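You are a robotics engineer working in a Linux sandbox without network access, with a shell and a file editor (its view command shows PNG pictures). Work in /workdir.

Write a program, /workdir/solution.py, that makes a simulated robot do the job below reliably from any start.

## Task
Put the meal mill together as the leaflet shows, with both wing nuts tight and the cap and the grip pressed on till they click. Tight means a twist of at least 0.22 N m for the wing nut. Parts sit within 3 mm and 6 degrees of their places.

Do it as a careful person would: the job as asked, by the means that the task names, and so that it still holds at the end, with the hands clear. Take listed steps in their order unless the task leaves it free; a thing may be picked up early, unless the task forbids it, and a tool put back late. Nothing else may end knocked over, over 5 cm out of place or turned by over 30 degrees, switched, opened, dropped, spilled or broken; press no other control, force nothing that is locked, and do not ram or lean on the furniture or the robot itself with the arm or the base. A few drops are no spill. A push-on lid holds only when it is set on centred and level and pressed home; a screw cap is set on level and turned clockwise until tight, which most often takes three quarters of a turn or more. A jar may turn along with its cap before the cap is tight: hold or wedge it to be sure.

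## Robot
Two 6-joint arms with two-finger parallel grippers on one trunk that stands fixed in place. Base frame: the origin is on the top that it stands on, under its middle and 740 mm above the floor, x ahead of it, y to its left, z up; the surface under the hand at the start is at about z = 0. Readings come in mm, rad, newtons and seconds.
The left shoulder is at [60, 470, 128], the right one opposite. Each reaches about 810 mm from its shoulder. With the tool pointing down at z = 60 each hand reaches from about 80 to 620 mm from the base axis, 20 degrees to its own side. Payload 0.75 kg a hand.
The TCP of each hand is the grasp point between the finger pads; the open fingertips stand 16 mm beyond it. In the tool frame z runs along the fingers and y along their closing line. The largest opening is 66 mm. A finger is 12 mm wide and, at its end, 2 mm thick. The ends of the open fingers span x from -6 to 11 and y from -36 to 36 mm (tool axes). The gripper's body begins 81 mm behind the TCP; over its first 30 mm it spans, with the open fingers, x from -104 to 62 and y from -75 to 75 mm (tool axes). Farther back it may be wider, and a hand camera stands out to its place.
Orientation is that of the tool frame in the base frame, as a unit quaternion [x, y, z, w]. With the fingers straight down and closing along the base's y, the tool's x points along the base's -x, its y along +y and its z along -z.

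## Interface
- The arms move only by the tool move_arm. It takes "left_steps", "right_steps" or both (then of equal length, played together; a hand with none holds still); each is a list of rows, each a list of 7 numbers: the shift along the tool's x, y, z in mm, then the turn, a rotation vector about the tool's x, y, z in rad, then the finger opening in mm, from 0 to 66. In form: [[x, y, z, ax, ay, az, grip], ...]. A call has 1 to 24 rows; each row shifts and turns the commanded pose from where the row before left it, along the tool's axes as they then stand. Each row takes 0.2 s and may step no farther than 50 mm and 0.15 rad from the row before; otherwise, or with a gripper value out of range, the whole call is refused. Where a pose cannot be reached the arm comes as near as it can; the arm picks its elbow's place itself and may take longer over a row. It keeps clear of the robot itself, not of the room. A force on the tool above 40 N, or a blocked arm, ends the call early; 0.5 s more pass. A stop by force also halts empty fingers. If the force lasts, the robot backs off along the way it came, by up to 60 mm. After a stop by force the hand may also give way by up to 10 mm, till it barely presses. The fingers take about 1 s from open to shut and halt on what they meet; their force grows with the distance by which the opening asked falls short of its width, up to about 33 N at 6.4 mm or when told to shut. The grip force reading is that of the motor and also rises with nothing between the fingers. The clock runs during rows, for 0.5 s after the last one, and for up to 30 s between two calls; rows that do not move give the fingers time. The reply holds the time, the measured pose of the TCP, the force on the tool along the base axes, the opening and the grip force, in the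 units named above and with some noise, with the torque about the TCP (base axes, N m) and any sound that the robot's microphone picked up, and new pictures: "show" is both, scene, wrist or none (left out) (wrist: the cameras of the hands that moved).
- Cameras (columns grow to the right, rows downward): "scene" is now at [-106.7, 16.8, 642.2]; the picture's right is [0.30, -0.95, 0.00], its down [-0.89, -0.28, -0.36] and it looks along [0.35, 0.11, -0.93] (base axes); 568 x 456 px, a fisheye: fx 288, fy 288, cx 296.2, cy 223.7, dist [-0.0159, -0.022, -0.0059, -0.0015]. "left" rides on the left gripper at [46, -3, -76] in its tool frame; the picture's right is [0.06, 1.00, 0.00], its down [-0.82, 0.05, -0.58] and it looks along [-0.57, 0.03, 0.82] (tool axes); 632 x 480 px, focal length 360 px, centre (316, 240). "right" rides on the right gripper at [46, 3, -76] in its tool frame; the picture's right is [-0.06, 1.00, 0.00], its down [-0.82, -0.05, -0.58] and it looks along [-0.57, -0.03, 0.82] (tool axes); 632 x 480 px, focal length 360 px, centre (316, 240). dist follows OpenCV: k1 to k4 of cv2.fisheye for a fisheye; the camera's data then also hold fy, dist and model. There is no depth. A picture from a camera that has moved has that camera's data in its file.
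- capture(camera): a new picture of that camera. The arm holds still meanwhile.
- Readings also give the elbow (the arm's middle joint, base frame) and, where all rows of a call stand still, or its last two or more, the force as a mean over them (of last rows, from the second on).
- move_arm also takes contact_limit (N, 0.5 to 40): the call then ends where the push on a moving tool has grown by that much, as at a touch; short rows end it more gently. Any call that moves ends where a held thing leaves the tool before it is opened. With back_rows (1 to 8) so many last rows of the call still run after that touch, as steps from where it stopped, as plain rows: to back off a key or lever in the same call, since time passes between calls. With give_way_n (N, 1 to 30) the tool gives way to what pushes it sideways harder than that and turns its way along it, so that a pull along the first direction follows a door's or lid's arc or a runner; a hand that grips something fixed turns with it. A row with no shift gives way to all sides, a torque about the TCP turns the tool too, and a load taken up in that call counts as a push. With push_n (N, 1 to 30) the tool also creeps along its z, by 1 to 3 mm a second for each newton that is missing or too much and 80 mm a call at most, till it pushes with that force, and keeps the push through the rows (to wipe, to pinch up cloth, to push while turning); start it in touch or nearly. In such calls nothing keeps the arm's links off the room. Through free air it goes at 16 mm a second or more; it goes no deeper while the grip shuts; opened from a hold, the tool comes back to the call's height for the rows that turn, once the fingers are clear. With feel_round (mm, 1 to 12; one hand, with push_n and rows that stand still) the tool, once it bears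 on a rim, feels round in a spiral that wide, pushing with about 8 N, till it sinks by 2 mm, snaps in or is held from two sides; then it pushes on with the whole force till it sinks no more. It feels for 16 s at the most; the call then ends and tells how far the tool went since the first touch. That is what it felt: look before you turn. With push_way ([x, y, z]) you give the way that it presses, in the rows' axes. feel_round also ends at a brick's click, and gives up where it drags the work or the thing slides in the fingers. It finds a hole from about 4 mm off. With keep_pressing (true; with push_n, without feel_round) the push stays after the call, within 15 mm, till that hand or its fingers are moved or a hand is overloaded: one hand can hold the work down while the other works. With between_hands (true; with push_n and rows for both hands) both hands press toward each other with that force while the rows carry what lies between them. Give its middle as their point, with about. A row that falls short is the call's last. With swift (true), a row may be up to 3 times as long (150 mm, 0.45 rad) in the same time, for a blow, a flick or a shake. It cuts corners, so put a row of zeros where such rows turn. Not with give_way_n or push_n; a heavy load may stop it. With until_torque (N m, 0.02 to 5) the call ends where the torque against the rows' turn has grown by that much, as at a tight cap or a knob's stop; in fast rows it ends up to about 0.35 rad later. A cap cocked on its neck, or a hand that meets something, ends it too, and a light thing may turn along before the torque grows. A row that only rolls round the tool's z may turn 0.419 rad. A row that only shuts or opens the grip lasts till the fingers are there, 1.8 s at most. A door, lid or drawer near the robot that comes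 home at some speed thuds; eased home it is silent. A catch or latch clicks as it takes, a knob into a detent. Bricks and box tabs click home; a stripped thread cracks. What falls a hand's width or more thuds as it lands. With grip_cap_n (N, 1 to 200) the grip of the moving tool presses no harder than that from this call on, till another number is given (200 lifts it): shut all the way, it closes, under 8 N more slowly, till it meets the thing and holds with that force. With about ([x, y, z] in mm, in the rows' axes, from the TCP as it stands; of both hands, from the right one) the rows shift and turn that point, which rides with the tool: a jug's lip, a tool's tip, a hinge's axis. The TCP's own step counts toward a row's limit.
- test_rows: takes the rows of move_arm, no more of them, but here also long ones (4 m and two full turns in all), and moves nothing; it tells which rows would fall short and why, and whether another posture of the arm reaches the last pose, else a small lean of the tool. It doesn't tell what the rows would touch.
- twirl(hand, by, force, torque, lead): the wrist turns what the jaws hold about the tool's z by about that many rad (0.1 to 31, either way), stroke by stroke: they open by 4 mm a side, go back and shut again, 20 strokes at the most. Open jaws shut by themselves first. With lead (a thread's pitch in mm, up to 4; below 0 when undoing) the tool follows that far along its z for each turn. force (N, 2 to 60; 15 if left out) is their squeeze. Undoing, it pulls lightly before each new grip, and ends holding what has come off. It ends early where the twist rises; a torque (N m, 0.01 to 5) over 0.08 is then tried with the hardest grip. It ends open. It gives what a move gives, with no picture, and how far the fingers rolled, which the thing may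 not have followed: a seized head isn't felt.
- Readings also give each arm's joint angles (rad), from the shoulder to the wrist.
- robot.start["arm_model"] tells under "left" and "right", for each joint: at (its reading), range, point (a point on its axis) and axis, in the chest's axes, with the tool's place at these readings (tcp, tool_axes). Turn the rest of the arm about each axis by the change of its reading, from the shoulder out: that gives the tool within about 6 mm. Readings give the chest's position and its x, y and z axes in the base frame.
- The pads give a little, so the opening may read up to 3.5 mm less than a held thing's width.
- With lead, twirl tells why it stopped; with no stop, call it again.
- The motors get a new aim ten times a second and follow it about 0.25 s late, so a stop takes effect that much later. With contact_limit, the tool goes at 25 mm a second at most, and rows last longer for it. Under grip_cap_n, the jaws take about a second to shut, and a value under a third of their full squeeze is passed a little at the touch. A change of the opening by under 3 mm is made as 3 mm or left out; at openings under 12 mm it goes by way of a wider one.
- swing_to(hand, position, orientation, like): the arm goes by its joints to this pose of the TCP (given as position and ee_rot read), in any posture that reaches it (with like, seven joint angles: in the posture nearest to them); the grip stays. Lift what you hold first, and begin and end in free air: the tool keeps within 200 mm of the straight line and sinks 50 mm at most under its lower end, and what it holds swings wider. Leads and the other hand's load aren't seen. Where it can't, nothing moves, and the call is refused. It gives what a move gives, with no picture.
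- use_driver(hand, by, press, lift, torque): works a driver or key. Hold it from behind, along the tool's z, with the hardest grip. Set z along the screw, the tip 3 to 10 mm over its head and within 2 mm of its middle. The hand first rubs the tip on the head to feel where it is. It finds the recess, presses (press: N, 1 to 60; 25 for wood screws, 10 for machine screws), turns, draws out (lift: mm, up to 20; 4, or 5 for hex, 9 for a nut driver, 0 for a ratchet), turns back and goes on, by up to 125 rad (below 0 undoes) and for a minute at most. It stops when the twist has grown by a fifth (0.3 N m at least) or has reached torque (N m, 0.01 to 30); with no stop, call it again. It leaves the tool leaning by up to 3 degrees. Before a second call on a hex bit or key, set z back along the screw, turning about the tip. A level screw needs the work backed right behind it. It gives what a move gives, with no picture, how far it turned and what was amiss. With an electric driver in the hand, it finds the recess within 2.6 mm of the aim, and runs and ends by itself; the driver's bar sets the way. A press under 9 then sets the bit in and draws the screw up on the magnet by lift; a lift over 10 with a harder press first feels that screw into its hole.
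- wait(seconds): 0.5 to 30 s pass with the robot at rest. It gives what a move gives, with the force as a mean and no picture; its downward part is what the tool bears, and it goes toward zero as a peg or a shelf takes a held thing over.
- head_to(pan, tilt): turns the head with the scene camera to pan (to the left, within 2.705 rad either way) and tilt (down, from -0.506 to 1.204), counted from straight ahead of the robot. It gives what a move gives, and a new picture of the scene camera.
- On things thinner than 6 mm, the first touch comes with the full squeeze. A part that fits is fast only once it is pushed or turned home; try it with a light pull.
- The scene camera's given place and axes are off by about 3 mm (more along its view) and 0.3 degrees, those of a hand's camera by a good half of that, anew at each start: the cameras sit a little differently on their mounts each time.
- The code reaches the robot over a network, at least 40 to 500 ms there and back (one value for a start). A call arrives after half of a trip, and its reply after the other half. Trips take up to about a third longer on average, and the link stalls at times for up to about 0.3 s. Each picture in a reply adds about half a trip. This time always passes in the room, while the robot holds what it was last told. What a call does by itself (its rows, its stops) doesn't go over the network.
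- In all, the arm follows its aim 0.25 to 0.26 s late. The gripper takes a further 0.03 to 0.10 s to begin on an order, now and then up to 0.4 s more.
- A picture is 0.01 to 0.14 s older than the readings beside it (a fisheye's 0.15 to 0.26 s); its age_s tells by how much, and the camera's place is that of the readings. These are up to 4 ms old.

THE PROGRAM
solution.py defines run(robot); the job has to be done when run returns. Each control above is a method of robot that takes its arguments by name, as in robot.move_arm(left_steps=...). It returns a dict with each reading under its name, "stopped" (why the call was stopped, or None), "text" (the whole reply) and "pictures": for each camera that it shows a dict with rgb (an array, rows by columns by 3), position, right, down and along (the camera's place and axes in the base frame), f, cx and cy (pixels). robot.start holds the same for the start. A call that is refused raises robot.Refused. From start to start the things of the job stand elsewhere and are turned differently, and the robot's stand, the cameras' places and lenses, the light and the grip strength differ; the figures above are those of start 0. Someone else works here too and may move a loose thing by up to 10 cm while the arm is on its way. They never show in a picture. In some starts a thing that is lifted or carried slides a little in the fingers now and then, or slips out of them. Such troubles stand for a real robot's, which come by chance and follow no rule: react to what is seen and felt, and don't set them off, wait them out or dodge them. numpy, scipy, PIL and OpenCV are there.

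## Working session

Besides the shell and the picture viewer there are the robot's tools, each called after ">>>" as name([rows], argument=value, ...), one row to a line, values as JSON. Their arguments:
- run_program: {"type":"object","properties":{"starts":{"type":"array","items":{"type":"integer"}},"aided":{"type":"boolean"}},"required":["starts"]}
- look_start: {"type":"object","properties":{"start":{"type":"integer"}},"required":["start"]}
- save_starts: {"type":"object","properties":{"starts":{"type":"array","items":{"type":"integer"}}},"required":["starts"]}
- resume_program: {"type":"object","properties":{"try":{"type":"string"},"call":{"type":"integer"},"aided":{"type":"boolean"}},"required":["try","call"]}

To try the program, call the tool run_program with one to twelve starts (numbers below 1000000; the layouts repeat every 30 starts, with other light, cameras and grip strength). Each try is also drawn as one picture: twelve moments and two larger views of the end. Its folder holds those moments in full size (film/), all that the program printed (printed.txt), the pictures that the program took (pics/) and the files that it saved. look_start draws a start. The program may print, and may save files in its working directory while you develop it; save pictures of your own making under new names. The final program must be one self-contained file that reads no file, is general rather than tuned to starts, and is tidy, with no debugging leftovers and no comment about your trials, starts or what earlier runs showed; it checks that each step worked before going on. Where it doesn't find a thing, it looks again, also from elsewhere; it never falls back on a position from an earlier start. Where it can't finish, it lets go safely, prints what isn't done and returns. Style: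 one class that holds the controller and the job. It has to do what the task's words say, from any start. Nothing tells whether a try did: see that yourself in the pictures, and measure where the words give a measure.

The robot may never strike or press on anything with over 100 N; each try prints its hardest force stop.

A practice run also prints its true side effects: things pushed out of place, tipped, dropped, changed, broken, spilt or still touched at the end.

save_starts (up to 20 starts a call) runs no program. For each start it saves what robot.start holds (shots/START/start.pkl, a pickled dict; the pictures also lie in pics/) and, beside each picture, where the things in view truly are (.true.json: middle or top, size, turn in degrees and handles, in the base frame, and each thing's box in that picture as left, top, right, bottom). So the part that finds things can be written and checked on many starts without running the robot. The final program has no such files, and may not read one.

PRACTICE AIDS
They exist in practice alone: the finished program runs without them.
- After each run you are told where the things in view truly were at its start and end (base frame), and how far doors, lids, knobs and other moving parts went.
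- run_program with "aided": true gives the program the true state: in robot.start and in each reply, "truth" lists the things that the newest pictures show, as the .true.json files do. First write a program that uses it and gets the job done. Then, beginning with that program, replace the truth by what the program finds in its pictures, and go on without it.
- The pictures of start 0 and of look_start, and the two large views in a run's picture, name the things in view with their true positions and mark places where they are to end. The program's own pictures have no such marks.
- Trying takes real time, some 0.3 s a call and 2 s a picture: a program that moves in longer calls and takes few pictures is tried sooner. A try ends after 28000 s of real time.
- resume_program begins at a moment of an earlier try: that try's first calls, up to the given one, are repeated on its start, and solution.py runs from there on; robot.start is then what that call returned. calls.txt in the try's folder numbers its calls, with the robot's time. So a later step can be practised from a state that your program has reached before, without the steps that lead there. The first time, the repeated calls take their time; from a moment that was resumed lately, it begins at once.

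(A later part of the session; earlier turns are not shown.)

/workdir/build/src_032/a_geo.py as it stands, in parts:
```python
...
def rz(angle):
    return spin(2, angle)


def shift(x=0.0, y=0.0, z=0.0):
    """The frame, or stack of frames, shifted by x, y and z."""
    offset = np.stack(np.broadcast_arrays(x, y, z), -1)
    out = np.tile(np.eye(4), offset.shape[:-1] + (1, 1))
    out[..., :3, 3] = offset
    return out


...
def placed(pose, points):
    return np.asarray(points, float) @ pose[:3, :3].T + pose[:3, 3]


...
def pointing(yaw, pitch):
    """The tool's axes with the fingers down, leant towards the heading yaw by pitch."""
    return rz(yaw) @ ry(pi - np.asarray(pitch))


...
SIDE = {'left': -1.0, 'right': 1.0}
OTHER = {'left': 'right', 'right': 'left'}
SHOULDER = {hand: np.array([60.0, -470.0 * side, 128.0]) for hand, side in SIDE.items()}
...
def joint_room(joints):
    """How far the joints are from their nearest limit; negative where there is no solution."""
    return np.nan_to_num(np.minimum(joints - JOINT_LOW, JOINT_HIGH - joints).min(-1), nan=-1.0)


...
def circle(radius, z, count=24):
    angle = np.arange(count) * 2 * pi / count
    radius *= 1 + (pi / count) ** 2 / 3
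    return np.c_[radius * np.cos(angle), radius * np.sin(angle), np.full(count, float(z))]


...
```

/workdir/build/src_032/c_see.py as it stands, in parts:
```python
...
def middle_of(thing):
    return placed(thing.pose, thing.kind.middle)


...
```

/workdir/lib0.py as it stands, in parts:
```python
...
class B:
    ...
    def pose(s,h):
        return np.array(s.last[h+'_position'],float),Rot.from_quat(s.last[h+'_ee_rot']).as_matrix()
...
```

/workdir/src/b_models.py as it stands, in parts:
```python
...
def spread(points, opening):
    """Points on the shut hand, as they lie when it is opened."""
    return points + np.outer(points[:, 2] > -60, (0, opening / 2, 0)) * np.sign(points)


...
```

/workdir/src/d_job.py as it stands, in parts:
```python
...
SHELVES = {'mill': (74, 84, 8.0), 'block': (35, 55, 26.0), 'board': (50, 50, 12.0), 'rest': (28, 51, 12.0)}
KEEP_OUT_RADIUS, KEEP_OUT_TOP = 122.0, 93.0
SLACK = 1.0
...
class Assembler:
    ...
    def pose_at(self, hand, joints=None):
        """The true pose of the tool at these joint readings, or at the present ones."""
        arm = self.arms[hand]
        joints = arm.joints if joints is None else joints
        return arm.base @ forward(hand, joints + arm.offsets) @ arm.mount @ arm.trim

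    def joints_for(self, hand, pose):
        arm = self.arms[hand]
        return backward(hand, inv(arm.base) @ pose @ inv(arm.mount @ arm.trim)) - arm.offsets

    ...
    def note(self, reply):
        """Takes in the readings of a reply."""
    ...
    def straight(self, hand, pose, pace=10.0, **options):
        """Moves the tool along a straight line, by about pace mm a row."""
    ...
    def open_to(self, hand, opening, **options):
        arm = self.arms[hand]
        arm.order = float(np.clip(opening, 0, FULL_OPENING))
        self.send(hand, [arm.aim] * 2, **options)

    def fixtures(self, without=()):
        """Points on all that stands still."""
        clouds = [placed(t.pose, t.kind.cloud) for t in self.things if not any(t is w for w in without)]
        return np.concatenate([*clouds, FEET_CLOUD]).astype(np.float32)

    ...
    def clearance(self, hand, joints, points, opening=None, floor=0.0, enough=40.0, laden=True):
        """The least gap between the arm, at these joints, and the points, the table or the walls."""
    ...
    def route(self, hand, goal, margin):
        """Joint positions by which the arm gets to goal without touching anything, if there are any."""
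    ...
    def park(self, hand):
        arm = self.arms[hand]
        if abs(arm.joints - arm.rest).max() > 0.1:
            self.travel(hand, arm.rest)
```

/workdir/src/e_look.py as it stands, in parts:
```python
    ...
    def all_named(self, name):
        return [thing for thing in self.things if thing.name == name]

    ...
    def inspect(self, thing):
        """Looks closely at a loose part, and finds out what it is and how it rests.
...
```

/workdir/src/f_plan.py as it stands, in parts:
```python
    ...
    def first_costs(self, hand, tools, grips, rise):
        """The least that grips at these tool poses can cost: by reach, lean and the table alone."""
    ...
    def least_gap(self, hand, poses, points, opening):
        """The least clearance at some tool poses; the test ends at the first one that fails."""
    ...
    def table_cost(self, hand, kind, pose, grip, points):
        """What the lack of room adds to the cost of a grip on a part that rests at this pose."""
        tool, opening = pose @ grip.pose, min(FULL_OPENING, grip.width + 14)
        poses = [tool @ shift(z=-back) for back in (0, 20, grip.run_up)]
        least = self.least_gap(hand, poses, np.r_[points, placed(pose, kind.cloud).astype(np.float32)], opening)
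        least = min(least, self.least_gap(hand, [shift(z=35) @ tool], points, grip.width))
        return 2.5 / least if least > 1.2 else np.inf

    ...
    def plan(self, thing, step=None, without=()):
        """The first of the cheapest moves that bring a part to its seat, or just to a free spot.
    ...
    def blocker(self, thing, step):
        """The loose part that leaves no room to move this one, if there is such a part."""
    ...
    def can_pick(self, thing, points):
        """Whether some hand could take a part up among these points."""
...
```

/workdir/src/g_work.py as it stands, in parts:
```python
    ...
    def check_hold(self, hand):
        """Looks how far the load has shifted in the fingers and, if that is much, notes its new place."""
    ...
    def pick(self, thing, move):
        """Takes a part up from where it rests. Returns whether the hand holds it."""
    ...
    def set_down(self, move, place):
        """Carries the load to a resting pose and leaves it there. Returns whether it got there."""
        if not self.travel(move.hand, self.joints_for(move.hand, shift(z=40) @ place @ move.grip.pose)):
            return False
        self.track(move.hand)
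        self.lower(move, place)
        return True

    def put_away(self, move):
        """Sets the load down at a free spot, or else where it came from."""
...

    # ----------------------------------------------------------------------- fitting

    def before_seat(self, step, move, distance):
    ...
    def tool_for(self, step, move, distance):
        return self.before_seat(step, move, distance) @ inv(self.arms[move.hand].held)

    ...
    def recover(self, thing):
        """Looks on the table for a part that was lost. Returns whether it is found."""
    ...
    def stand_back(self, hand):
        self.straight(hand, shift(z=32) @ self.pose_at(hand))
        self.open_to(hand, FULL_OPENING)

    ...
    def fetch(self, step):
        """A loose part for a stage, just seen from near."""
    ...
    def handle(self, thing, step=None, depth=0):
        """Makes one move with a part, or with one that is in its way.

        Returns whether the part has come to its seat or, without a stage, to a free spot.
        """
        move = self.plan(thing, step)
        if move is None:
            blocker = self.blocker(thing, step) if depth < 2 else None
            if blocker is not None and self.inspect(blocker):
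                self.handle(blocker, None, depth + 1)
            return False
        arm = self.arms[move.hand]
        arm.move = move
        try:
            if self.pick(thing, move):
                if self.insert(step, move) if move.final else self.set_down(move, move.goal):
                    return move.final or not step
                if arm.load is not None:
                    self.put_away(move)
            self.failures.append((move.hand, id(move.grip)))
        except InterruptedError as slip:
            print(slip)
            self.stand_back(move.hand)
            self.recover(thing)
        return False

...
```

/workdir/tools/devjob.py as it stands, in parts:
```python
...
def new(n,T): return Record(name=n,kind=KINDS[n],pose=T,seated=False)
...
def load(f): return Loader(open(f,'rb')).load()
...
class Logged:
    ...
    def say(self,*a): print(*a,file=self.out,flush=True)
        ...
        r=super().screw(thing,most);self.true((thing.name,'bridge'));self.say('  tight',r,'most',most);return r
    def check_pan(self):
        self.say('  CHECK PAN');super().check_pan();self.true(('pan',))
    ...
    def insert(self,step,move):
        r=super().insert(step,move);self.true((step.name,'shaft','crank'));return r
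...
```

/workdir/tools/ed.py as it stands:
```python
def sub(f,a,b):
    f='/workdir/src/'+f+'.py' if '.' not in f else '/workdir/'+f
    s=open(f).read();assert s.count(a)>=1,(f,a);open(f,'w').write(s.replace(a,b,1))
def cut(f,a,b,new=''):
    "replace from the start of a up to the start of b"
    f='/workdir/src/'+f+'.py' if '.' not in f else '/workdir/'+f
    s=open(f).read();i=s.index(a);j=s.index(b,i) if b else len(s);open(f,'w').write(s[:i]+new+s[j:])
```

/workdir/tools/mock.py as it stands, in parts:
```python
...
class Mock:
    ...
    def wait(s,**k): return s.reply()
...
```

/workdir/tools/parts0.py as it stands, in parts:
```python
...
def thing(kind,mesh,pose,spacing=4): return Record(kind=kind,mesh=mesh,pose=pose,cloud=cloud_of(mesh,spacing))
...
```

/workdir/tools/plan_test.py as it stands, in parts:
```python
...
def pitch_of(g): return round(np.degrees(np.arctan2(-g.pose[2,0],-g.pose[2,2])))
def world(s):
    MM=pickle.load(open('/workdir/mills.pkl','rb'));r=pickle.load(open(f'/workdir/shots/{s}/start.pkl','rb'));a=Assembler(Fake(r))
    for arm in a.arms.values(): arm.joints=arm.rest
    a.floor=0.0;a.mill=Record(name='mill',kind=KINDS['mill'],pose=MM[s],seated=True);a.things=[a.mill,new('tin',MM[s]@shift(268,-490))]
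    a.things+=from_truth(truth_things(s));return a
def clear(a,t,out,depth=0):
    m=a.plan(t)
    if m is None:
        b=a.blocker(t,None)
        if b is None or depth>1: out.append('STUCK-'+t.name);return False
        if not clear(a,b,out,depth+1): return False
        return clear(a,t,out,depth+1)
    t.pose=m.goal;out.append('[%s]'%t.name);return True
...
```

```bash
cd /workdir/tools; export OMP_NUM_THREADS=1 OPENBLAS_NUM_THREADS=1; cat > foot2.py <<'E'
from plan_test import *
a=world(26);a.things=[a.mill]
def row(name,rest,r,head):
    out=''
    for yaw in range(0,360,20):
        K=KINDS[name];p=SHOULDER['left'][:2]+r*np.array([np.cos(head),np.sin(head)])
        t=new(name,shift(*p)@rz(head+radians(yaw))@K.rests[rest]);a.things=[a.mill,t]
        out+='+' if a.can_pick(t,a.fixtures([t])) else '.'
    return out
for name in sys.argv[1:]:
  for rest in range(len(KINDS[name].rests)):
    print(name,rest,' '.join('%d:%s'%(r,row(name,rest,r,-0.8)) for r in (132,138,145,155)),flush=True)
E
(python foot2.py "wing nut" > /tmp/f1.txt 2>&1 & python foot2.py spacer bush cap > /tmp/f2.txt 2>&1; wait); cat /tmp/f1.txt /tmp/f2.txt; python - <<'E'
from plan_test import *
for s in (26,15):
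    a=world(s)
    for t in a.all_named('wing nut'):
        b=a.blocker(t,None);print(s,middle_of(t).round(),t.pose[:3,2].round(2),bool(a.plan(t)),b and b.name,[(o.name,round(norm(middle_of(o)-middle_of(t)))) for o in a.things if o is not t and norm(middle_of(o)-middle_of(t))<110])
E
```

```text
wing nut 0 132:++.......++....... 138:+++.....++++.....+ 145:++++..+++++++..+++ 155:++++..+++++++..+++
wing nut 1 132:+++.+++......+++.+ 138:++++++++...+++++++ 145:++++++++...+++++++ 155:+++++++++.++++++++
wing nut 2 132:+++.++++......+..+ 138:++++++++.....++.++ 145:++++++++....++++++ 155:++++++++++.+++++++
wing nut 3 132:+++..+.......+++.+ 138:+++.++.....+++++++ 145:+++++++....+++++++ 155:++++++++.+++++++++
spacer 0 132:++++++++++++++++++ 138:++++++++++++++++++ 145:++++++++++++++++++ 155:++++++++++++++++++
spacer 1 132:+++............... 138:+++..............+ 145:++++...........+++ 155:++++...........+++
bush 0 132:++++++++++++++++++ 138:++++++++++++++++++ 145:++++++++++++++++++ 155:++++++++++++++++++
bush 1 132:+++.......+.....++ 138:++++.....+++...+++ 145:+++++..++++++.++++ 155:++++++++++++++++++
bush 2 132:++++++++++++++++++ 138:++++++++++++++++++ 145:++++++++++++++++++ 155:++++++++++++++++++
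cap 0 132:++++++++++++++++++ 138:++++++++++++++++++ 145:++++++++++++++++++ 155:++++++++++++++++++
cap 1 132:++.......++....... 138:+++.....++++.....+ 145:++++..+++++++..+++ 155:++++..+++++++..+++
cap 2 132:++++++++++++++++++ 138:++++++++++++++++++ 145:++++++++++++++++++ 155:++++++++++++++++++
26 [227. 270.   8.] [0.07 1.   0.  ] True shaft [('block', 90)]
26 [149. 370.   8.] [0.95 0.33 0.  ] False None [('spacer', 89)]
15 [159. 338.   8.] [0.99 0.12 0.  ] False shaft [('block', 105)]
15 [224. 512.   8.] [ 0.66 -0.75  0.  ] True grip []
```

```bash
cd /workdir/tools; export OMP_NUM_THREADS=1 OPENBLAS_NUM_THREADS=1; python - <<'E'
from devjob import *
D=pickle.load(open('/tmp/bound.pkl','rb'));B,OK=D
print(type(B[0]),len(B),len(OK));print(B[0]);print(OK[0])
E
```

```text
<class 'tuple'> 486 193
('left', array([[  0.98,  -0.13,   0.15, 242.57],
       [ -0.06,  -0.93,  -0.37, 404.4 ],
       [  0.19,   0.35,  -0.92,  39.1 ],
       [  0.  ,   0.  ,   0.  ,   1.  ]]), 66, 66.0, array([ 0.94, -0.34,  0.  ]))
('left', array([[  0.95,  -0.3 ,   0.08, 202.85],
       [ -0.3 ,  -0.82,   0.49, 554.55],
       [ -0.08,  -0.49,  -0.87, 196.38],
       [  0.  ,   0.  ,   0.  ,   1.  ]]), 66, 66.0)
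```

```bash
cd /workdir/tools; export OMP_NUM_THREADS=1 OPENBLAS_NUM_THREADS=1; python - <<'E'
from devjob import *
B,OK=pickle.load(open('/tmp/bound.pkl','rb'))
rows=[]
for h,P,cur,o,d in B:
    sk=spread(HAND_SKIN,cur);W=placed(P,sk);r=norm((W-SHOULDER[h])[:,:2],axis=1)
    g=np.maximum(r-122,W[:,2]-93);i=g.argmin();rows.append((g[i],r[i],W[i,2],*sk[i],cur))
R=np.array(rows)
for lo,hi in((-300,-100),(-100,-75),(-75,-44),(-44,-30),(-30,-10),(-10,5),(5,20)):
    m=(R[:,5]>=lo)&(R[:,5]<hi)&(R[:,2]<R[:,1]-29-0)
    if m.sum(): print('tool z',lo,hi,'n',m.sum(),'r pct',np.percentile(R[m,1],[0,10,50,90,100]).round(), 'height',np.percentile(R[m,2],[0,50,100]).round())
m=(R[:,5]>5)&(R[:,2]<60);print(R[m].round(0)[:40])
E
```

```text
tool z -300 -100 n 13 r pct [101. 103. 112. 116. 117.] height [58. 75. 80.]
tool z -100 -75 n 21 r pct [ 93. 102. 110. 116. 125.] height [35. 72. 84.]
tool z -75 -44 n 48 r pct [100. 106. 112. 120. 127.] height [55. 78. 94.]
tool z -44 -30 n 93 r pct [104. 109. 115. 119. 131.] height [20. 76. 96.]
tool z -30 -10 n 102 r pct [104. 108. 117. 122. 150.] height [ -0.  77. 118.]
tool z -10 5 n 12 r pct [104. 114. 119. 129. 138.] height [ 14.  82. 109.]
tool z 5 20 n 55 r pct [ 98. 108. 116. 125. 144.] height [ 10.  33. 114.]
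[[ 12. 134.  36.   8. -35.  16.  66.]
 [-10. 112.  50.   8. -35.  16.  66.]
 [ -5. 117.  23.   8. -35.  16.  66.]
 [-11. 111.  19.   8. -35.  16.  66.]
 [ -8. 114.  30.   8. -35.  16.  66.]
 [  3. 125.  46.   8. -35.  16.  66.]
 [ -7. 115.  11.   8. -35.  16.  66.]
 [-15. 107.  18.   8. -35.  16.  66.]
 [ -9. 113.  37.   8. -35.  16.  66.]
 [-24.  98.  27.   8. -35.  16.  66.]
 [-15. 107.  21.   8. -35.  16.  66.]
 [ -6. 116.  13.   8.  -7.  16.  10.]
 [ -9. 113.  22.   8.  -7.  16.  10.]
 [ -7. 115.  25.   8.  -7.  16.  10.]
 [ -4. 118.  57.   8.  -7.  16.  10.]
 [  0. 122.  13.   8.  -7.  16.  10.]
 [ -2. 120.  30.   8.  -7.  16.  10.]
 [-13. 109.  26.   8.  -7.  16.  10.]
 [-14. 108.  43.   8.  -7.  16.  10.]
 [ -7. 115.  58.   8.  -7.  16.  10.]
 [-13. 109.  28.   8. -35.  16.  66.]
 [ -9. 113.  24.   8. -35.  16.  66.]
 [ -8. 114.  26.   8. -35.  16.  66.]
 [ -3. 119.  24.   8. -35.  16.  66.]
 [ -6. 116.  33.   8. -35.  16.  66.]
 [ -3. 119.  34.   8. -35.  16.  66.]
 [ -6. 116.  10.   8.  -7.  16.  10.]
 [-15. 107.  27.   8.  -7.  16.  10.]
 [-15. 107.  26.   8.  -7.  16.  10.]
 [ -7. 115.  18.   8.  -7.  16.  10.]
 [ -2. 120.  27.   8.  -7.  16.  10.]
 [  9. 131.  27.   8.  -7.  16.  10.]
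 [-22. 100.  18.   8.  -7.  16.  10.]
 [ -1. 121.  48.   8.  -7.  16.  10.]
 [  3. 125.  43.   8.  -7.  16.  10.]
 [  1. 123.  28.   8.  -7.  16.  10.]
 [ -9. 113.  23.   8.  -7.  16.  10.]
 [ -5. 117.  36.   8.  -7.  16.  10.]
 [ -6. 116.  43.   8.  -7.  16.  10.]
 [ -6. 116.  55.   8.  -7.  16.  10.]]
```

```bash
cd /workdir; export OMP_NUM_THREADS=1 OPENBLAS_NUM_THREADS=1; grep -n "^def circle" -A6 src/a_geo.py; grep -n "^def pointing" -A8 src/a_geo.py; cat > /tmp/e3.py <<'E'
import sys; sys.path.insert(0,'/workdir/tools')
from ed import *
sub('d_job',"122.0, 93.0","120.0, 93.0")
sub('g_work','''    # ----------------------------------------------------------------------- fitting
''','''    def shove(self, thing):
        """Pushes a small part that no grip can take a little way over the table, to where there is more room."""
        points, own = self.fixtures([thing]), placed(thing.pose, thing.kind.cloud).astype(np.float32)
        middle, level = middle_of(thing), own[:, 2].min()
        near = cKDTree(points[abs(points[:, 2] - level - 44) < 40, :2])
        ways = sorted(circle(1, 0, 18), key=lambda way: -sum(near.query((own + far * way)[:, :2])[0].min()
                                                             for far in (15, 40)))
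        for way, lean, heading, hand in product(ways, (0, 15, 30, 42), range(0, 360, 30), SIDE):
            x, y, _ = middle - (((middle - own) @ way).max() + 12) * way
            start = shift(x, y, level + 6) @ pointing(radians(heading), radians(lean)) @ shift(-3, 0, -16)
            poses = [shift(z=60) @ start, start, shift(*(50 * way)) @ start]
            if self.least_gap(hand, poses[:2], np.r_[points, own], 8) and self.least_gap(hand, poses[2:], points, 8):
                self.park(OTHER[hand])
                self.open_to(hand, 8)
                if self.travel(hand, self.joints_for(hand, poses[0])):
                    self.straight(hand, start, 6)
                    self.straight(hand, poses[2], 2, touching=True)
                    self.straight(hand, shift(*(-6 * way - 50 * DOWN)) @ self.pose_at(hand), 6)
                    thing.pose = shift(*(40 * way)) @ thing.pose
                return

    # ----------------------------------------------------------------------- fitting
''')
sub('g_work','''                self.handle(blocker, None, depth + 1)
''','''                self.handle(blocker, None, depth + 1)
            elif blocker is None and thing.kind.radius < 45:
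                self.shove(thing)
''')
sub('tools/devjob.py',"    def check_pan(self):","    def shove(self,thing):\n        b=middle_of(thing);super().shove(thing);self.say('  SHOVE',thing.name,b.round(),middle_of(thing).round())\n    def check_pan(self):")
E
python /tmp/e3.py; cd tools; cat > shove_test.py <<'E'
from plan_test import *
a=world(26);a.things=[a.mill];log=[]
a.park=lambda h:None;a.open_to=lambda *k:None
def travel(hand,goal,margin=25.0):
    r=a.route(hand,goal,margin) or a.route(hand,goal,margin/2.5);return bool(r)
a.travel=travel;a.straight=lambda *k,**o:True
for name,rest in(('wing nut',0),('wing nut',2),('spacer',1),('cap',1),('ring burr',0),('grip',1)):
  for r in (126,134,142):
    out=[];t0=time.time()
    for yaw in (0,50,90,200):
        head=-0.8;K=KINDS[name];p=SHOULDER['left'][:2]+(r+max(0,K.radius-22))*np.array([np.cos(head),np.sin(head)])
        t=new(name,shift(*p)@rz(head+radians(yaw))@K.rests[rest]);a.things=[a.mill,t]
        a.shove(t);out.append(round(norm((middle_of(t)-SHOULDER['left'])[:2])))
    print(name,rest,r,out,'%.1fs'%((time.time()-t0)/4),flush=True)
E
python shove_test.py
```

```text
161:def circle(radius, z, count=24):
162-    angle = np.arange(count) * 2 * pi / count
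163-    radius *= 1 + (pi / count) ** 2 / 3
164-    return np.c_[radius * np.cos(angle), radius * np.sin(angle), np.full(count, float(z))]
165-
166-
167-def square(width, z, count=24):
91:def pointing(yaw, pitch):
92-    """The tool's axes with the fingers down, leant towards the heading yaw by pitch."""
93-    return rz(yaw) @ ry(pi - np.asarray(pitch))
94-
95-
96-# ------------------------------------------------------------------------------ arms
97-
98-SIDE = {'left': -1.0, 'right': 1.0}
99-OTHER = {'left': 'right', 'right': 'left'}
wing nut 0 126 [126, 126, 126, 126] 0.9s
wing nut 0 134 [129, 137, 150, 115] 0.5s
wing nut 0 142 [163, 173, 163, 163] 0.3s
wing nut 2 126 [126, 126, 126, 126] 0.9s
wing nut 2 134 [129, 137, 134, 129] 0.6s
wing nut 2 142 [163, 163, 163, 163] 0.3s
spacer 1 126 [126, 126, 126, 126] 0.8s
spacer 1 134 [134, 137, 134, 137] 0.7s
spacer 1 142 [177, 177, 177, 177] 0.2s
cap 1 126 [126, 126, 126, 126] 0.8s
cap 1 134 [134, 134, 134, 137] 0.8s
cap 1 142 [163, 177, 177, 177] 0.2s
ring burr 0 126 [143, 161, 161, 143] 0.4s
ring burr 0 134 [164, 169, 169, 164] 0.4s
ring burr 0 142 [183, 183, 177, 183] 0.3s
grip 1 126 [153, 153, 153, 153] 0.3s
grip 1 134 [165, 160, 160, 165] 0.3s
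grip 1 142 [179, 179, 179, 179] 0.3s
```

```bash
cd /workdir; export OMP_NUM_THREADS=1 OPENBLAS_NUM_THREADS=1; cd tools; python - <<'E'
from plan_test import *
a=world(26);a.things=[a.mill];pts=a.fixtures()
head=-0.8
for z in (6,20):
  for r in (120,124,128,132,136,140):
    out=''
    for lean in range(-60,1,4):
        p=SHOULDER['left'][:2]+r*np.array([np.cos(head),np.sin(head)])
        best='.'
        for flip in (0,pi):
            T=shift(*p,z)@pointing(head,radians(lean))@rz(flip)@shift(-3,0,-16)
            q=a.joints_for('left',T)
            if joint_room(q)>-0.02: best=max(best,'j') if best!='+' else best
            if a.least_gap('left',[T],pts,8): best='+'
        out+=best
    print(z,r,out)
E
```

```text
6 120 jjjjjjjjjjjjjjjj
6 124 jjjjjjjjjjjjjjjj
6 128 jjjj+++++++jjjjj
6 132 jjjj++++++++jjjj
6 136 jjjj+++++++++jjj
6 140 jjjj+++++++++jjj
20 120 jjjjjjjjjjjjjjjj
20 124 jjjjjjjjjjjjjjjj
20 128 jjj+++++++++jjjj
20 132 jjj++++++++++jjj
20 136 jjj++++++++++jjj
20 140 jjj+++++++++++jj
```

```bash
cd /workdir; export OMP_NUM_THREADS=1 OPENBLAS_NUM_THREADS=1; cd tools; python - <<'E'
from plan_test import *
a=world(26);a.things=[a.mill];pts=a.fixtures()
head=-0.8;K=KINDS['spacer'];p=SHOULDER['left'][:2]+134*np.array([np.cos(head),np.sin(head)])
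t=new('spacer',shift(*p)@rz(head)@K.rests[1]);own=placed(t.pose,K.cloud).astype(np.float32);middle=middle_of(t)
for deg in (70,80,90,100,-70,-80,-90,-100):
    way=np.array([np.cos(head+radians(deg)),np.sin(head+radians(deg)),0]);x,y,_=middle-(((middle-own)@way).max()+12)*way
    res=[]
    for lean in (15,24,30,42):
        best=(0,)
        for heading in range(0,360,15):
            start=shift(x,y,6)@pointing(radians(heading),radians(lean))@shift(-3,0,-16)
            P=[shift(z=60)@start,start,shift(*(50*way))@start]
            g=[round(a.least_gap('left',[q],pts,8),1) for q in P]
            best=max(best,(sum(v>0 for v in g),heading,*g))
        res.append(best)
    print(deg,res)
E
```

```text
70 [(np.int64(2), 165, np.float64(3.4), 0.0, 2.7), (np.int64(2), 180, np.float64(2.0), 0.0, np.float64(3.8)), (np.int64(2), 180, np.float64(2.7), 0.0, np.float64(3.2)), (np.int64(2), 180, np.float64(4.0), 0.0, np.float64(2.3))]
80 [(np.int64(1), 180, np.float64(5.0), 0.0, 0.0), (np.int64(2), 180, np.float64(6.2), 0.0, np.float64(3.8)), (np.int64(3), 90, np.float64(6.3), np.float64(1.9), np.float64(1.9)), (np.int64(3), 180, np.float64(6.9), np.float64(1.6), np.float64(2.3))]
90 [(np.int64(1), 195, np.float64(5.0), 0.0, 0.0), (np.int64(2), 150, np.float64(11.4), np.float64(3.5), 0.0), (np.int64(2), 180, np.float64(9.0), 0.0, np.float64(3.2)), (np.int64(2), 195, np.float64(6.9), 0.0, np.float64(2.3))]
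100 [(1, 210, 2.2, 0.0, 0.0), (np.int64(2), 150, 12.0, np.float64(3.8), 0.0), (np.int64(2), 180, np.float64(9.0), 0.0, np.float64(2.2)), (np.int64(2), 195, np.float64(7.7), 0.0, np.float64(2.3))]
-70 [(np.int64(2), 105, np.float64(3.3), 0.0, 2.5), (np.int64(2), 165, np.float64(6.5), 0.0, np.float64(3.8)), (np.int64(2), 180, np.float64(6.7), 0.0, np.float64(3.3)), (np.int64(2), 195, np.float64(5.1), np.float64(1.3), 0.0)]
-80 [(np.int64(1), 210, np.float64(2.2), 0.0, 0.0), (np.int64(2), 165, np.float64(9.5), 0.0, np.float64(1.7)), (np.int64(2), 180, np.float64(9.0), 0.0, np.float64(1.2)), (np.int64(3), 180, 12.0, np.float64(2.3), np.float64(2.3))]
-90 [(1, 225, 1.8, 0.0, 0.0), (np.int64(2), 120, np.float64(9.7), np.float64(3.8), 0.0), (np.int64(2), 180, np.float64(10.6), np.float64(3.3), 0.0), (np.int64(3), 180, 12.0, np.float64(2.3), np.float64(1.7))]
-100 [(1, 225, 2.9, 0.0, 0.0), (np.int64(2), 180, np.float64(11.4), np.float64(2.0), 0.0), (np.int64(2), 195, np.float64(9.6), np.float64(1.6), 0.0), (np.int64(2), 195, 12.0, np.float64(2.3), 0.0)]
```

```bash
cd /workdir; export OMP_NUM_THREADS=1 OPENBLAS_NUM_THREADS=1; sed -n 96,160p src/a_geo.py; cd tools; python - <<'E'
from plan_test import *
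a=world(26);a.things=[a.mill];pts=a.fixtures()
head=-0.8
for dh in range(-60,61,15):
    out=[]
    for lean in (-20,-30,-40):
        p=SHOULDER['left'][:2]+138*np.array([np.cos(head),np.sin(head)])
        T=shift(*p,8)@pointing(head+radians(dh),radians(lean))@shift(-3,0,-16);T2=shift(*p,8)@pointing(head+radians(dh)+pi,radians(-lean))@shift(-3,0,-16)
        for t in (T,T2):
            q=a.joints_for('left',t);out.append('%5.2f/%4.1f'%(joint_room(q),a.clearance('left',q,pts,8,enough=12,laden=False)))
    print(dh,out)
E
```

```text
# ------------------------------------------------------------------------------ arms

SIDE = {'left': -1.0, 'right': 1.0}
OTHER = {'left': 'right', 'right': 'left'}
SHOULDER = {hand: np.array([60.0, -470.0 * side, 128.0]) for hand, side in SIDE.items()}
UPPER_ARM, ELBOW_BEND, FOREARM, HAND_LENGTH = 305.88, 0.19595, 300.0, 199.75
JOINT_LOW = np.array([-2.9, -1.7, 0.5, -2.95, 0.3, -2.95])
JOINT_HIGH = np.array([2.9, 1.16, 2.95, 2.95, 2.13, 2.95])
JOINT_SPARE = 0.06
JOINT_STIFFNESS = np.array([240.0, 240.0, 230.0, 120.0, 120.0, 12.0])
JOINT_FRICTION = np.array([4.0, 9.0, 7.0, 3.0, 3.0, 5.0]) * 1e-3
JOINT_LEVER = np.array([450.0, 450.0, 350.0, 200.0, 200.0, 130.0])
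FULL_OPENING = 66.0


def links(hand, joints):
    """The frames of the elbow, the wrist and the tool."""
    side, q = SIDE[hand], np.moveaxis(np.asarray(joints, float), -1, 0)
    elbow = shift(*SHOULDER[hand]) @ rz(side * q[0]) @ ry(q[1] + ELBOW_BEND) @ shift(z=UPPER_ARM)
    wrist = elbow @ ry(q[2] - ELBOW_BEND - pi / 2) @ shift(x=FOREARM)
    tool = wrist @ rx(side * q[3]) @ ry(q[4]) @ rx(side * q[5]) @ ry(pi / 2) @ shift(z=HAND_LENGTH)
    return elbow, wrist, tool


def forward(hand, joints):
    return links(hand, joints)[2]


def backward(hand, pose):
    """The joints for a tool pose or a stack of them; NaN where it is too far."""
    side = SIDE[hand]
    x, y, z = np.moveaxis(pose[..., :3, 3] - pose[..., :3, 2] * HAND_LENGTH - SHOULDER[hand], -1, 0)
    heading, span = np.arctan2(y, x), np.sqrt(x * x + y * y + z * z)
    with np.errstate(invalid='ignore'):
        inner = np.arccos((UPPER_ARM**2 + span**2 - FOREARM**2) / (2 * UPPER_ARM * span))
        elbow = np.arccos((UPPER_ARM**2 + FOREARM**2 - span**2) / (2 * UPPER_ARM * FOREARM))
    lift, bend = np.arctan2(np.hypot(x, y), z) - inner - ELBOW_BEND, pi - elbow + ELBOW_BEND
    m = ry(pi / 2 - lift - bend) @ rz(-heading) @ pose @ ry(-pi / 2)
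    return np.stack([side * heading, lift, bend, side * np.arctan2(m[..., 1, 0], -m[..., 2, 0]),
                     np.arccos(np.clip(m[..., 0, 0], -1, 1)),
                     side * np.arctan2(m[..., 0, 1], m[..., 0, 2])], -1)


def bending(hand, joints, point, force):
    """How far the joints give under a force at a point of the hand."""
    held = placed(inv(forward(hand, joints)), point)
    moved = forward(hand, joints + 1e-4 * np.eye(6)) @ np.append(held, 1)
    return (moved[:, :3] - point) @ force / 0.1 / JOINT_STIFFNESS


def joint_room(joints):
    """How far the joints are from their nearest limit; negative where there is no solution."""
    return np.nan_to_num(np.minimum(joints - JOINT_LOW, JOINT_HIGH - joints).min(-1), nan=-1.0)


def reading_pose(reply, hand):
    pose = shift(*reply[hand + '_position'])
    pose[:3, :3] = Rotation.from_quat(reply[hand + '_ee_rot']).as_matrix()
    return pose


# ---------------------------------------------------------------------------- meshes
# A loft is a stack of closed rings of points, an array of rings by points by 3.


-60 [' 0.30/-7.0', ' 0.29/-10.3', ' 0.37/ 0.0', ' 0.20/-3.3', ' 0.45/ 1.0', ' 0.11/ 0.8']
-45 [' 0.34/-2.1', ' 0.21/-6.6', ' 0.42/ 5.9', ' 0.11/ 2.9', ' 0.50/ 5.2', ' 0.04/ 4.5']
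-30 [' 0.37/ 4.3', ' 0.07/-1.1', ' 0.46/ 5.9', ' 0.01/ 5.3', ' 0.55/ 5.2', '-0.03/ 4.5']
-15 [' 0.38/ 6.5', '-0.06/ 5.8', ' 0.48/ 5.9', '-0.09/ 5.3', ' 0.57/ 5.2', '-0.11/ 4.5']
0 [' 0.39/ 6.5', '-0.19/ 6.1', ' 0.49/ 5.9', '-0.19/ 5.3', ' 0.58/ 5.2', '-0.19/ 4.5']
15 [' 0.38/ 6.5', '-0.06/ 5.8', ' 0.48/ 5.9', '-0.09/ 5.3', ' 0.57/ 5.2', '-0.11/ 4.5']
30 [' 0.37/ 4.3', ' 0.07/-1.1', ' 0.46/ 5.9', ' 0.01/ 5.3', ' 0.55/ 5.2', '-0.03/ 4.5']
45 [' 0.34/-2.1', ' 0.21/-6.6', ' 0.42/ 5.9', ' 0.11/ 2.9', ' 0.50/ 5.2', ' 0.04/ 4.5']
60 [' 0.30/-7.0', ' 0.29/-10.3', ' 0.37/ 0.0', ' 0.20/-3.3', ' 0.45/ 1.0', ' 0.11/ 0.8']
```

```bash
cd /workdir; export OMP_NUM_THREADS=1 OPENBLAS_NUM_THREADS=1; cat > /tmp/e4.py <<'E'
import sys; sys.path.insert(0,'/workdir/tools')
from ed import *
cut('g_work',"        ways = sorted(circle(1, 0, 18)","            if self.least_gap(hand, poses[:2], np.r_","""        ways = sorted(circle(1, 0, 36), key=lambda way: -sum(near.query((own + far * way)[:, :2])[0].min()
                                                             for far in (15, 40)))
        for way, hand, lean, roll in product(ways, SIDE, (0, -16, 16, -32, 32), (0, -45, 45, 90)):
            x, y, _ = middle - (((middle - own) @ way).max() + 12) * way
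            spots = np.array([-60 * DOWN, 0 * way, 50 * way]) + (x, y, level + 6.5)
            headings = np.arctan2(*(spots - SHOULDER[hand]).T[1::-1])
            poses = shift(*spots.T) @ pointing(headings, radians(lean)) @ rz(radians(roll)) @ shift(-3, 0, -16)
""")
sub('g_work',"                    self.straight(hand, start, 6)\n","                    self.straight(hand, poses[1], 6)\n")
E
python /tmp/e4.py; cd tools; python shove_test.py
```

```text
wing nut 0 126 [136, 135, 135, 135] 0.3s
wing nut 0 134 [150, 160, 156, 155] 0.3s
wing nut 0 142 [163, 172, 173, 172] 0.2s
wing nut 2 126 [136, 135, 135, 135] 0.3s
wing nut 2 134 [155, 155, 155, 155] 0.3s
wing nut 2 142 [172, 163, 172, 168] 0.2s
spacer 1 126 [136, 136, 136, 135] 0.3s
spacer 1 134 [156, 155, 155, 155] 0.3s
spacer 1 142 [172, 169, 172, 173] 0.2s
cap 1 126 [136, 136, 136, 136] 0.3s
cap 1 134 [156, 155, 155, 155] 0.3s
cap 1 142 [169, 169, 169, 172] 0.2s
ring burr 0 126 [162, 161, 162, 162] 0.3s
ring burr 0 134 [170, 175, 170, 170] 0.3s
ring burr 0 142 [182, 183, 177, 183] 0.3s
grip 1 126 [158, 152, 151, 158] 0.3s
grip 1 134 [171, 160, 165, 171] 0.2s
grip 1 142 [183, 174, 173, 183] 0.2s
```

```bash
cd /workdir; cat > ex/nut_exp.py <<'E'
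K=KINDS['wing nut'];step=STAGES[10]
for _ in range(5):
    nut=a.fetch(step)
    if a.handle(nut): break
fp=a.free_places
a.free_places=lambda thing,fp=fp:[p for p in fp(thing) if p[2,2]<0.9 or thing.name!='wing nut']
K.grips[:]=[g for g in K.grips if g.width>30]
for i in range(14):
    a.failures.clear()
    for g in K.grips:
        if g.dip: g.cost=a.random.uniform(0,2.5)
    nut=a.fetch(step);a.say('TRIAL',i,'tilt %.0f roll %.0f'%(np.degrees(np.arccos(nut.pose[2,2])),np.degrees(np.arcsin(nut.pose[2,1]))),middle_of(nut).round())
    move=a.plan(nut,step) or a.plan(nut)
    if move is None: a.shove(nut);continue
    a.say('   grip dip %.1f'%move.grip.dip);a.arms[move.hand].move=move
    try:
        if a.pick(nut,move):
            h=move.hand
            if move.final: a.travel(h,a.joints_for(h,a.tool_for(step,move,40)))
            else: a.park(h)
            a.note(a.robot.wait(seconds=25));a.open_to(h,0);a.check_hold(h);a.put_away(move)
    except InterruptedError as e:
        a.say('SLIP');a.stand_back(move.hand);a.recover(nut)
    except RuntimeError as e:
        a.say('ERR',e);break
    if nut.pose[2,2]>0.9 and nut in a.things and i<13:
        m=a.plan(nut) if a.inspect(nut) else None
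        if m and a.pick(nut,m): a.set_down(m,m.goal)
E
echo '{"last":0,"pre":"ex/nut_exp.py"}' > cfg.json; export OMP_NUM_THREADS=1; cd tools; python - <<'E'
from plan_test import *
K=KINDS['wing nut'];a=world(26);a.things=[a.mill]
print(len(K.grips),sum(g.dip>0 for g in K.grips))
for rest in (1,2,3):
    t=new('wing nut',shift(300,330)@rz(0.5)@K.rests[rest]);pts=a.fixtures()
    P=t.pose@rz(np.arange(2)*pi);C=a.first_costs('left',P@np.array([g.pose for g in K.grips])[:,None],K.grips,(0,0,35))
    print(rest,[(pitch_of(K.grips[g]),K.grips[g].width,round(K.grips[g].dip,1),round(float(C[g,k]),1),round(float(a.table_cost('left',K,P[k],K.grips[g],pts)),1), round(float(placed(P[k]@K.grips[g].pose@shift(z=K.grips[g].dip),spread(HAND_CORNERS,38))[:,2].min()),1)) for g,k in zip(*np.nonzero(C<np.inf)) if K.grips[g].width>30])
E
```

```text
73 14
1 [(46, 38, 0.0, 0.3, 1.7, 1.5), (50, 38, 0.0, 0.3, 1.7, 1.5), (54, 38, 0.0, 0.3, 1.7, 1.5), (62, 38, 0.0, 0.3, 1.6, 1.6), (-72, 38, 0.0, 0.4, 1.6, 1.6), (72, 38, 0.0, 0.4, 1.3, 2.0), (-84, 38, 0.0, 0.5, 1.0, 2.5), (84, 38, 0.0, 0.5, 1.0, 2.6), (47, 38, 0.0, 0.3, 0.6, 4.0), (50, 38, 0.0, 0.3, 0.6, 4.0), (-43, 38, 0.0, 0.3, 0.8, 3.1), (-40, 38, 0.0, 0.3, 0.8, 3.1), (-84, 38, np.float64(6.0), 1.1, 0.4, 0.4), (-84, 38, np.float64(6.0), 1.1, 0.4, 0.4), (-72, 38, np.float64(6.3), 1.1, 0.4, 0.3), (-72, 38, np.float64(6.3), 1.1, 0.4, 0.3), (-60, 38, np.float64(6.9), 1.1, 0.4, 0.2), (-60, 38, np.float64(6.9), 1.0, 0.4, 0.2), (50, 38, np.float64(7.8), 0.9, 0.4, 0.9), (50, 38, np.float64(7.8), 1.0, 0.4, 0.9), (62, 38, np.float64(6.8), 1.0, 0.4, 0.8), (62, 38, np.float64(6.8), 1.0, 0.4, 0.8), (72, 38, np.float64(6.3), 1.1, 0.4, 0.6), (72, 38, np.float64(6.3), 1.1, 0.4, 0.6), (84, 38, np.float64(6.0), 1.1, 0.4, 0.5), (84, 38, np.float64(6.0), 1.1, 0.4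, 0.5)]
2 [(-84, 38, np.float64(6.0), 1.4, 1.7, -2.7), (-72, 38, np.float64(6.3), 1.4, 1.8, -2.8), (-60, 38, np.float64(6.9), 1.3, 1.9, -2.9), (50, 38, np.float64(7.8), 1.3, 1.3, -2.2), (62, 38, np.float64(6.8), 1.3, 1.3, -2.3), (72, 38, np.float64(6.3), 1.4, 1.4, -2.4), (84, 38, np.float64(6.0), 1.4, 1.5, -2.6)]
3 [(-84, 38, np.float64(6.0), 1.5, 1.7, -2.7), (-72, 38, np.float64(6.3), 1.5, 1.8, -2.8), (-60, 38, np.float64(6.9), 1.5, 1.9, -2.9), (50, 38, np.float64(7.8), 1.3, 1.3, -2.2), (62, 38, np.float64(6.8), 1.3, 1.3, -2.3), (72, 38, np.float64(6.3), 1.4, 1.4, -2.4), (84, 38, np.float64(6.0), 1.5, 1.5, -2.6)]
```

>>> run_program(starts=[26,23])

```text
start 26: the program crashed; ended at 1401 s after 492 calls; force stops 3, the hardest at 61 N; side effects: none; picture: runs/035_start26/film.png
truly, at the start (base frame, mm): meal pan middle [239.0, -185.0, 17.0], turned 67.0 degrees; mill shaft middle [272.0, 227.0, 104.0], turned -73.0 degrees; cone burr middle [467.0, -57.0, 17.0], turned -4.0 degrees; ring burr middle [210.0, -54.0, 14.0], turned 11.0 degrees; feed worm middle [40.0, -274.0, 16.0], turned -99.0 degrees; hopper middle [410.0, 229.0, 33.0], turned 88.0 degrees; spacer middle [145.0, 100.0, 10.0], turned -18.0 degrees; spacer middle [191.0, 449.0, 10.0], turned 63.0 degrees; bridge middle [500.0, -195.0, 17.0], turned -101.0 degrees; bush middle [237.0, 70.0, 11.0], turned -112.0 degrees; setting ring middle [459.0, -402.0, 7.0], turned -59.0 degrees; crank middle [363.0, -178.0, 23.0], turned 65.0 degrees; wing nut middle [227.0, 270.0, 8.0], turned 176.0 degrees; wing nut middle [149.0, 370.0, 8.0], turned 109.0 degrees; crank grip middle [426.0, 404.0, 15.0], turned 69.0 degrees; shaft cap middle [235.0, -316.0, 10.0], turned -21.0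 degrees
truly, at the end (base frame, mm): meal pan middle [239.0, -185.0, 17.0], turned 67.0 degrees; mill shaft middle [272.0, 227.0, 104.0], turned -73.0 degrees; cone burr middle [467.0, -57.0, 17.0], turned -4.0 degrees; ring burr middle [210.0, -54.0, 14.0], turned 11.0 degrees; feed worm middle [40.0, -274.0, 16.0], turned -99.0 degrees; hopper middle [410.0, 229.0, 33.0], turned 88.0 degrees; spacer middle [145.0, 100.0, 10.0], turned -18.0 degrees; spacer middle [191.0, 449.0, 10.0], turned 63.0 degrees; bridge middle [500.0, -195.0, 17.0], turned -101.0 degrees; bush middle [237.0, 70.0, 11.0], turned -112.0 degrees; setting ring middle [459.0, -402.0, 7.0], turned -59.0 degrees; crank middle [363.0, -178.0, 23.0], turned 65.0 degrees; wing nut middle [195.0, 202.0, 7.0], turned -177.0 degrees; wing nut middle [99.0, 239.0, 8.0], turned -121.0 degrees; shaft cap middle [235.0, -316.0, 10.0], turned -21.0 degrees; shaft block middle [281.0, 198.0, 13.0], turned -73.0 degrees
Traceback (most recent call last):
  File "solution.py", line 35, in run
    a.checkpoint('end')
    ~~~~~~~~~~~~^^^^^^^
  File "/workdir/tools/devjob.py", line 117, in checkpoint
    save(dict(state=d,n=self.robot.n),f'ck_{name}.pkl');pickle.dump(self.robot.log,open('calls.pkl','wb'))
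    ~~~~^^^^^^^^^^^^^^^^^^^^^^^^^^^^^^^^^^^^^^^^^^^^^^^
  File "/workdir/tools/devjob.py", line 35, in save
    with open(f,'wb') as h: Saver(h).dump(o)
                            ~~~~~~~~~~~~~^^^
_pickle.PicklingError: Can't pickle <function <lambda> at 0x7f120998be20>: import of module '<run_path>' failed

start 23: the program crashed; ended at 1620 s after 539 calls; force stops 0; side effects: none; picture: runs/035_start23/film.png
truly, at the start (base frame, mm): meal pan middle [310.0, -218.0, 17.0], turned -82.0 degrees; mill shaft middle [309.0, 194.0, 104.0], turned -113.0 degrees; cone burr middle [200.0, 48.0, 17.0], turned -118.0 degrees; ring burr middle [141.0, -43.0, 14.0], turned 148.0 degrees; feed worm middle [353.0, -394.0, 16.0], turned -97.0 degrees; hopper middle [538.0, -38.0, 33.0], turned -2.0 degrees; spacer middle [270.0, 71.0, 10.0], turned 51.0 degrees; spacer middle [386.0, 413.0, 10.0], turned -167.0 degrees; bridge middle [441.0, -292.0, 17.0], turned -64.0 degrees; bush middle [157.0, 297.0, 11.0], turned 122.0 degrees; setting ring middle [191.0, -209.0, 7.0], turned -144.0 degrees; crank middle [179.0, -338.0, 23.0], turned 157.0 degrees; wing nut middle [450.0, 115.0, 8.0], turned 77.0 degrees; wing nut middle [382.0, 253.0, 8.0], turned -86.0 degrees; crank grip middle [222.0, 414.0, 15.0], turned -144.0 degrees; shaft cap middle [503.0, -145.0, 10.0], turned -105.0 degrees
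truly, at the end (base frame, mm): meal pan middle [310.0, -218.0, 17.0], turned -82.0 degrees; mill shaft middle [309.0, 194.0, 104.0], turned -113.0 degrees; cone burr middle [200.0, 48.0, 17.0], turned -118.0 degrees; ring burr middle [419.0, 190.0, 14.0], turned -30.0 degrees; feed worm middle [353.0, -394.0, 16.0], turned -97.0 degrees; hopper middle [538.0, -38.0, 33.0], turned -2.0 degrees; spacer middle [270.0, 71.0, 10.0], turned 51.0 degrees; spacer middle [386.0, 413.0, 10.0], turned -167.0 degrees; bridge middle [441.0, -292.0, 17.0], turned -64.0 degrees; bush middle [157.0, 297.0, 11.0], turned 122.0 degrees; setting ring middle [191.0, -209.0, 7.0], turned -144.0 degrees; crank middle [179.0, -338.0, 23.0], turned 157.0 degrees; wing nut middle [450.0, 115.0, 8.0], turned 77.0 degrees; wing nut middle [213.0, 188.0, 8.0], turned -154.0 degrees; peg board middle [255.0, 300.0, 10.0], turned -90.0 degrees; shaft block middle [297.0, 167.0, 13.0], turned -113.0 degrees
Traceback (most recent call last):
  File "solution.py", line 35, in run
    a.checkpoint('end')
    ~~~~~~~~~~~~^^^^^^^
  File "/workdir/tools/devjob.py", line 117, in checkpoint
    save(dict(state=d,n=self.robot.n),f'ck_{name}.pkl');pickle.dump(self.robot.log,open('calls.pkl','wb'))
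    ~~~~^^^^^^^^^^^^^^^^^^^^^^^^^^^^^^^^^^^^^^^^^^^^^^^
  File "/workdir/tools/devjob.py", line 35, in save
    with open(f,'wb') as h: Saver(h).dump(o)
                            ~~~~~~~~~~~~~^^^
_pickle.PicklingError: Can't pickle <function <lambda> at 0x7f4877aab1a0>: import of module '<run_path>' failed
```

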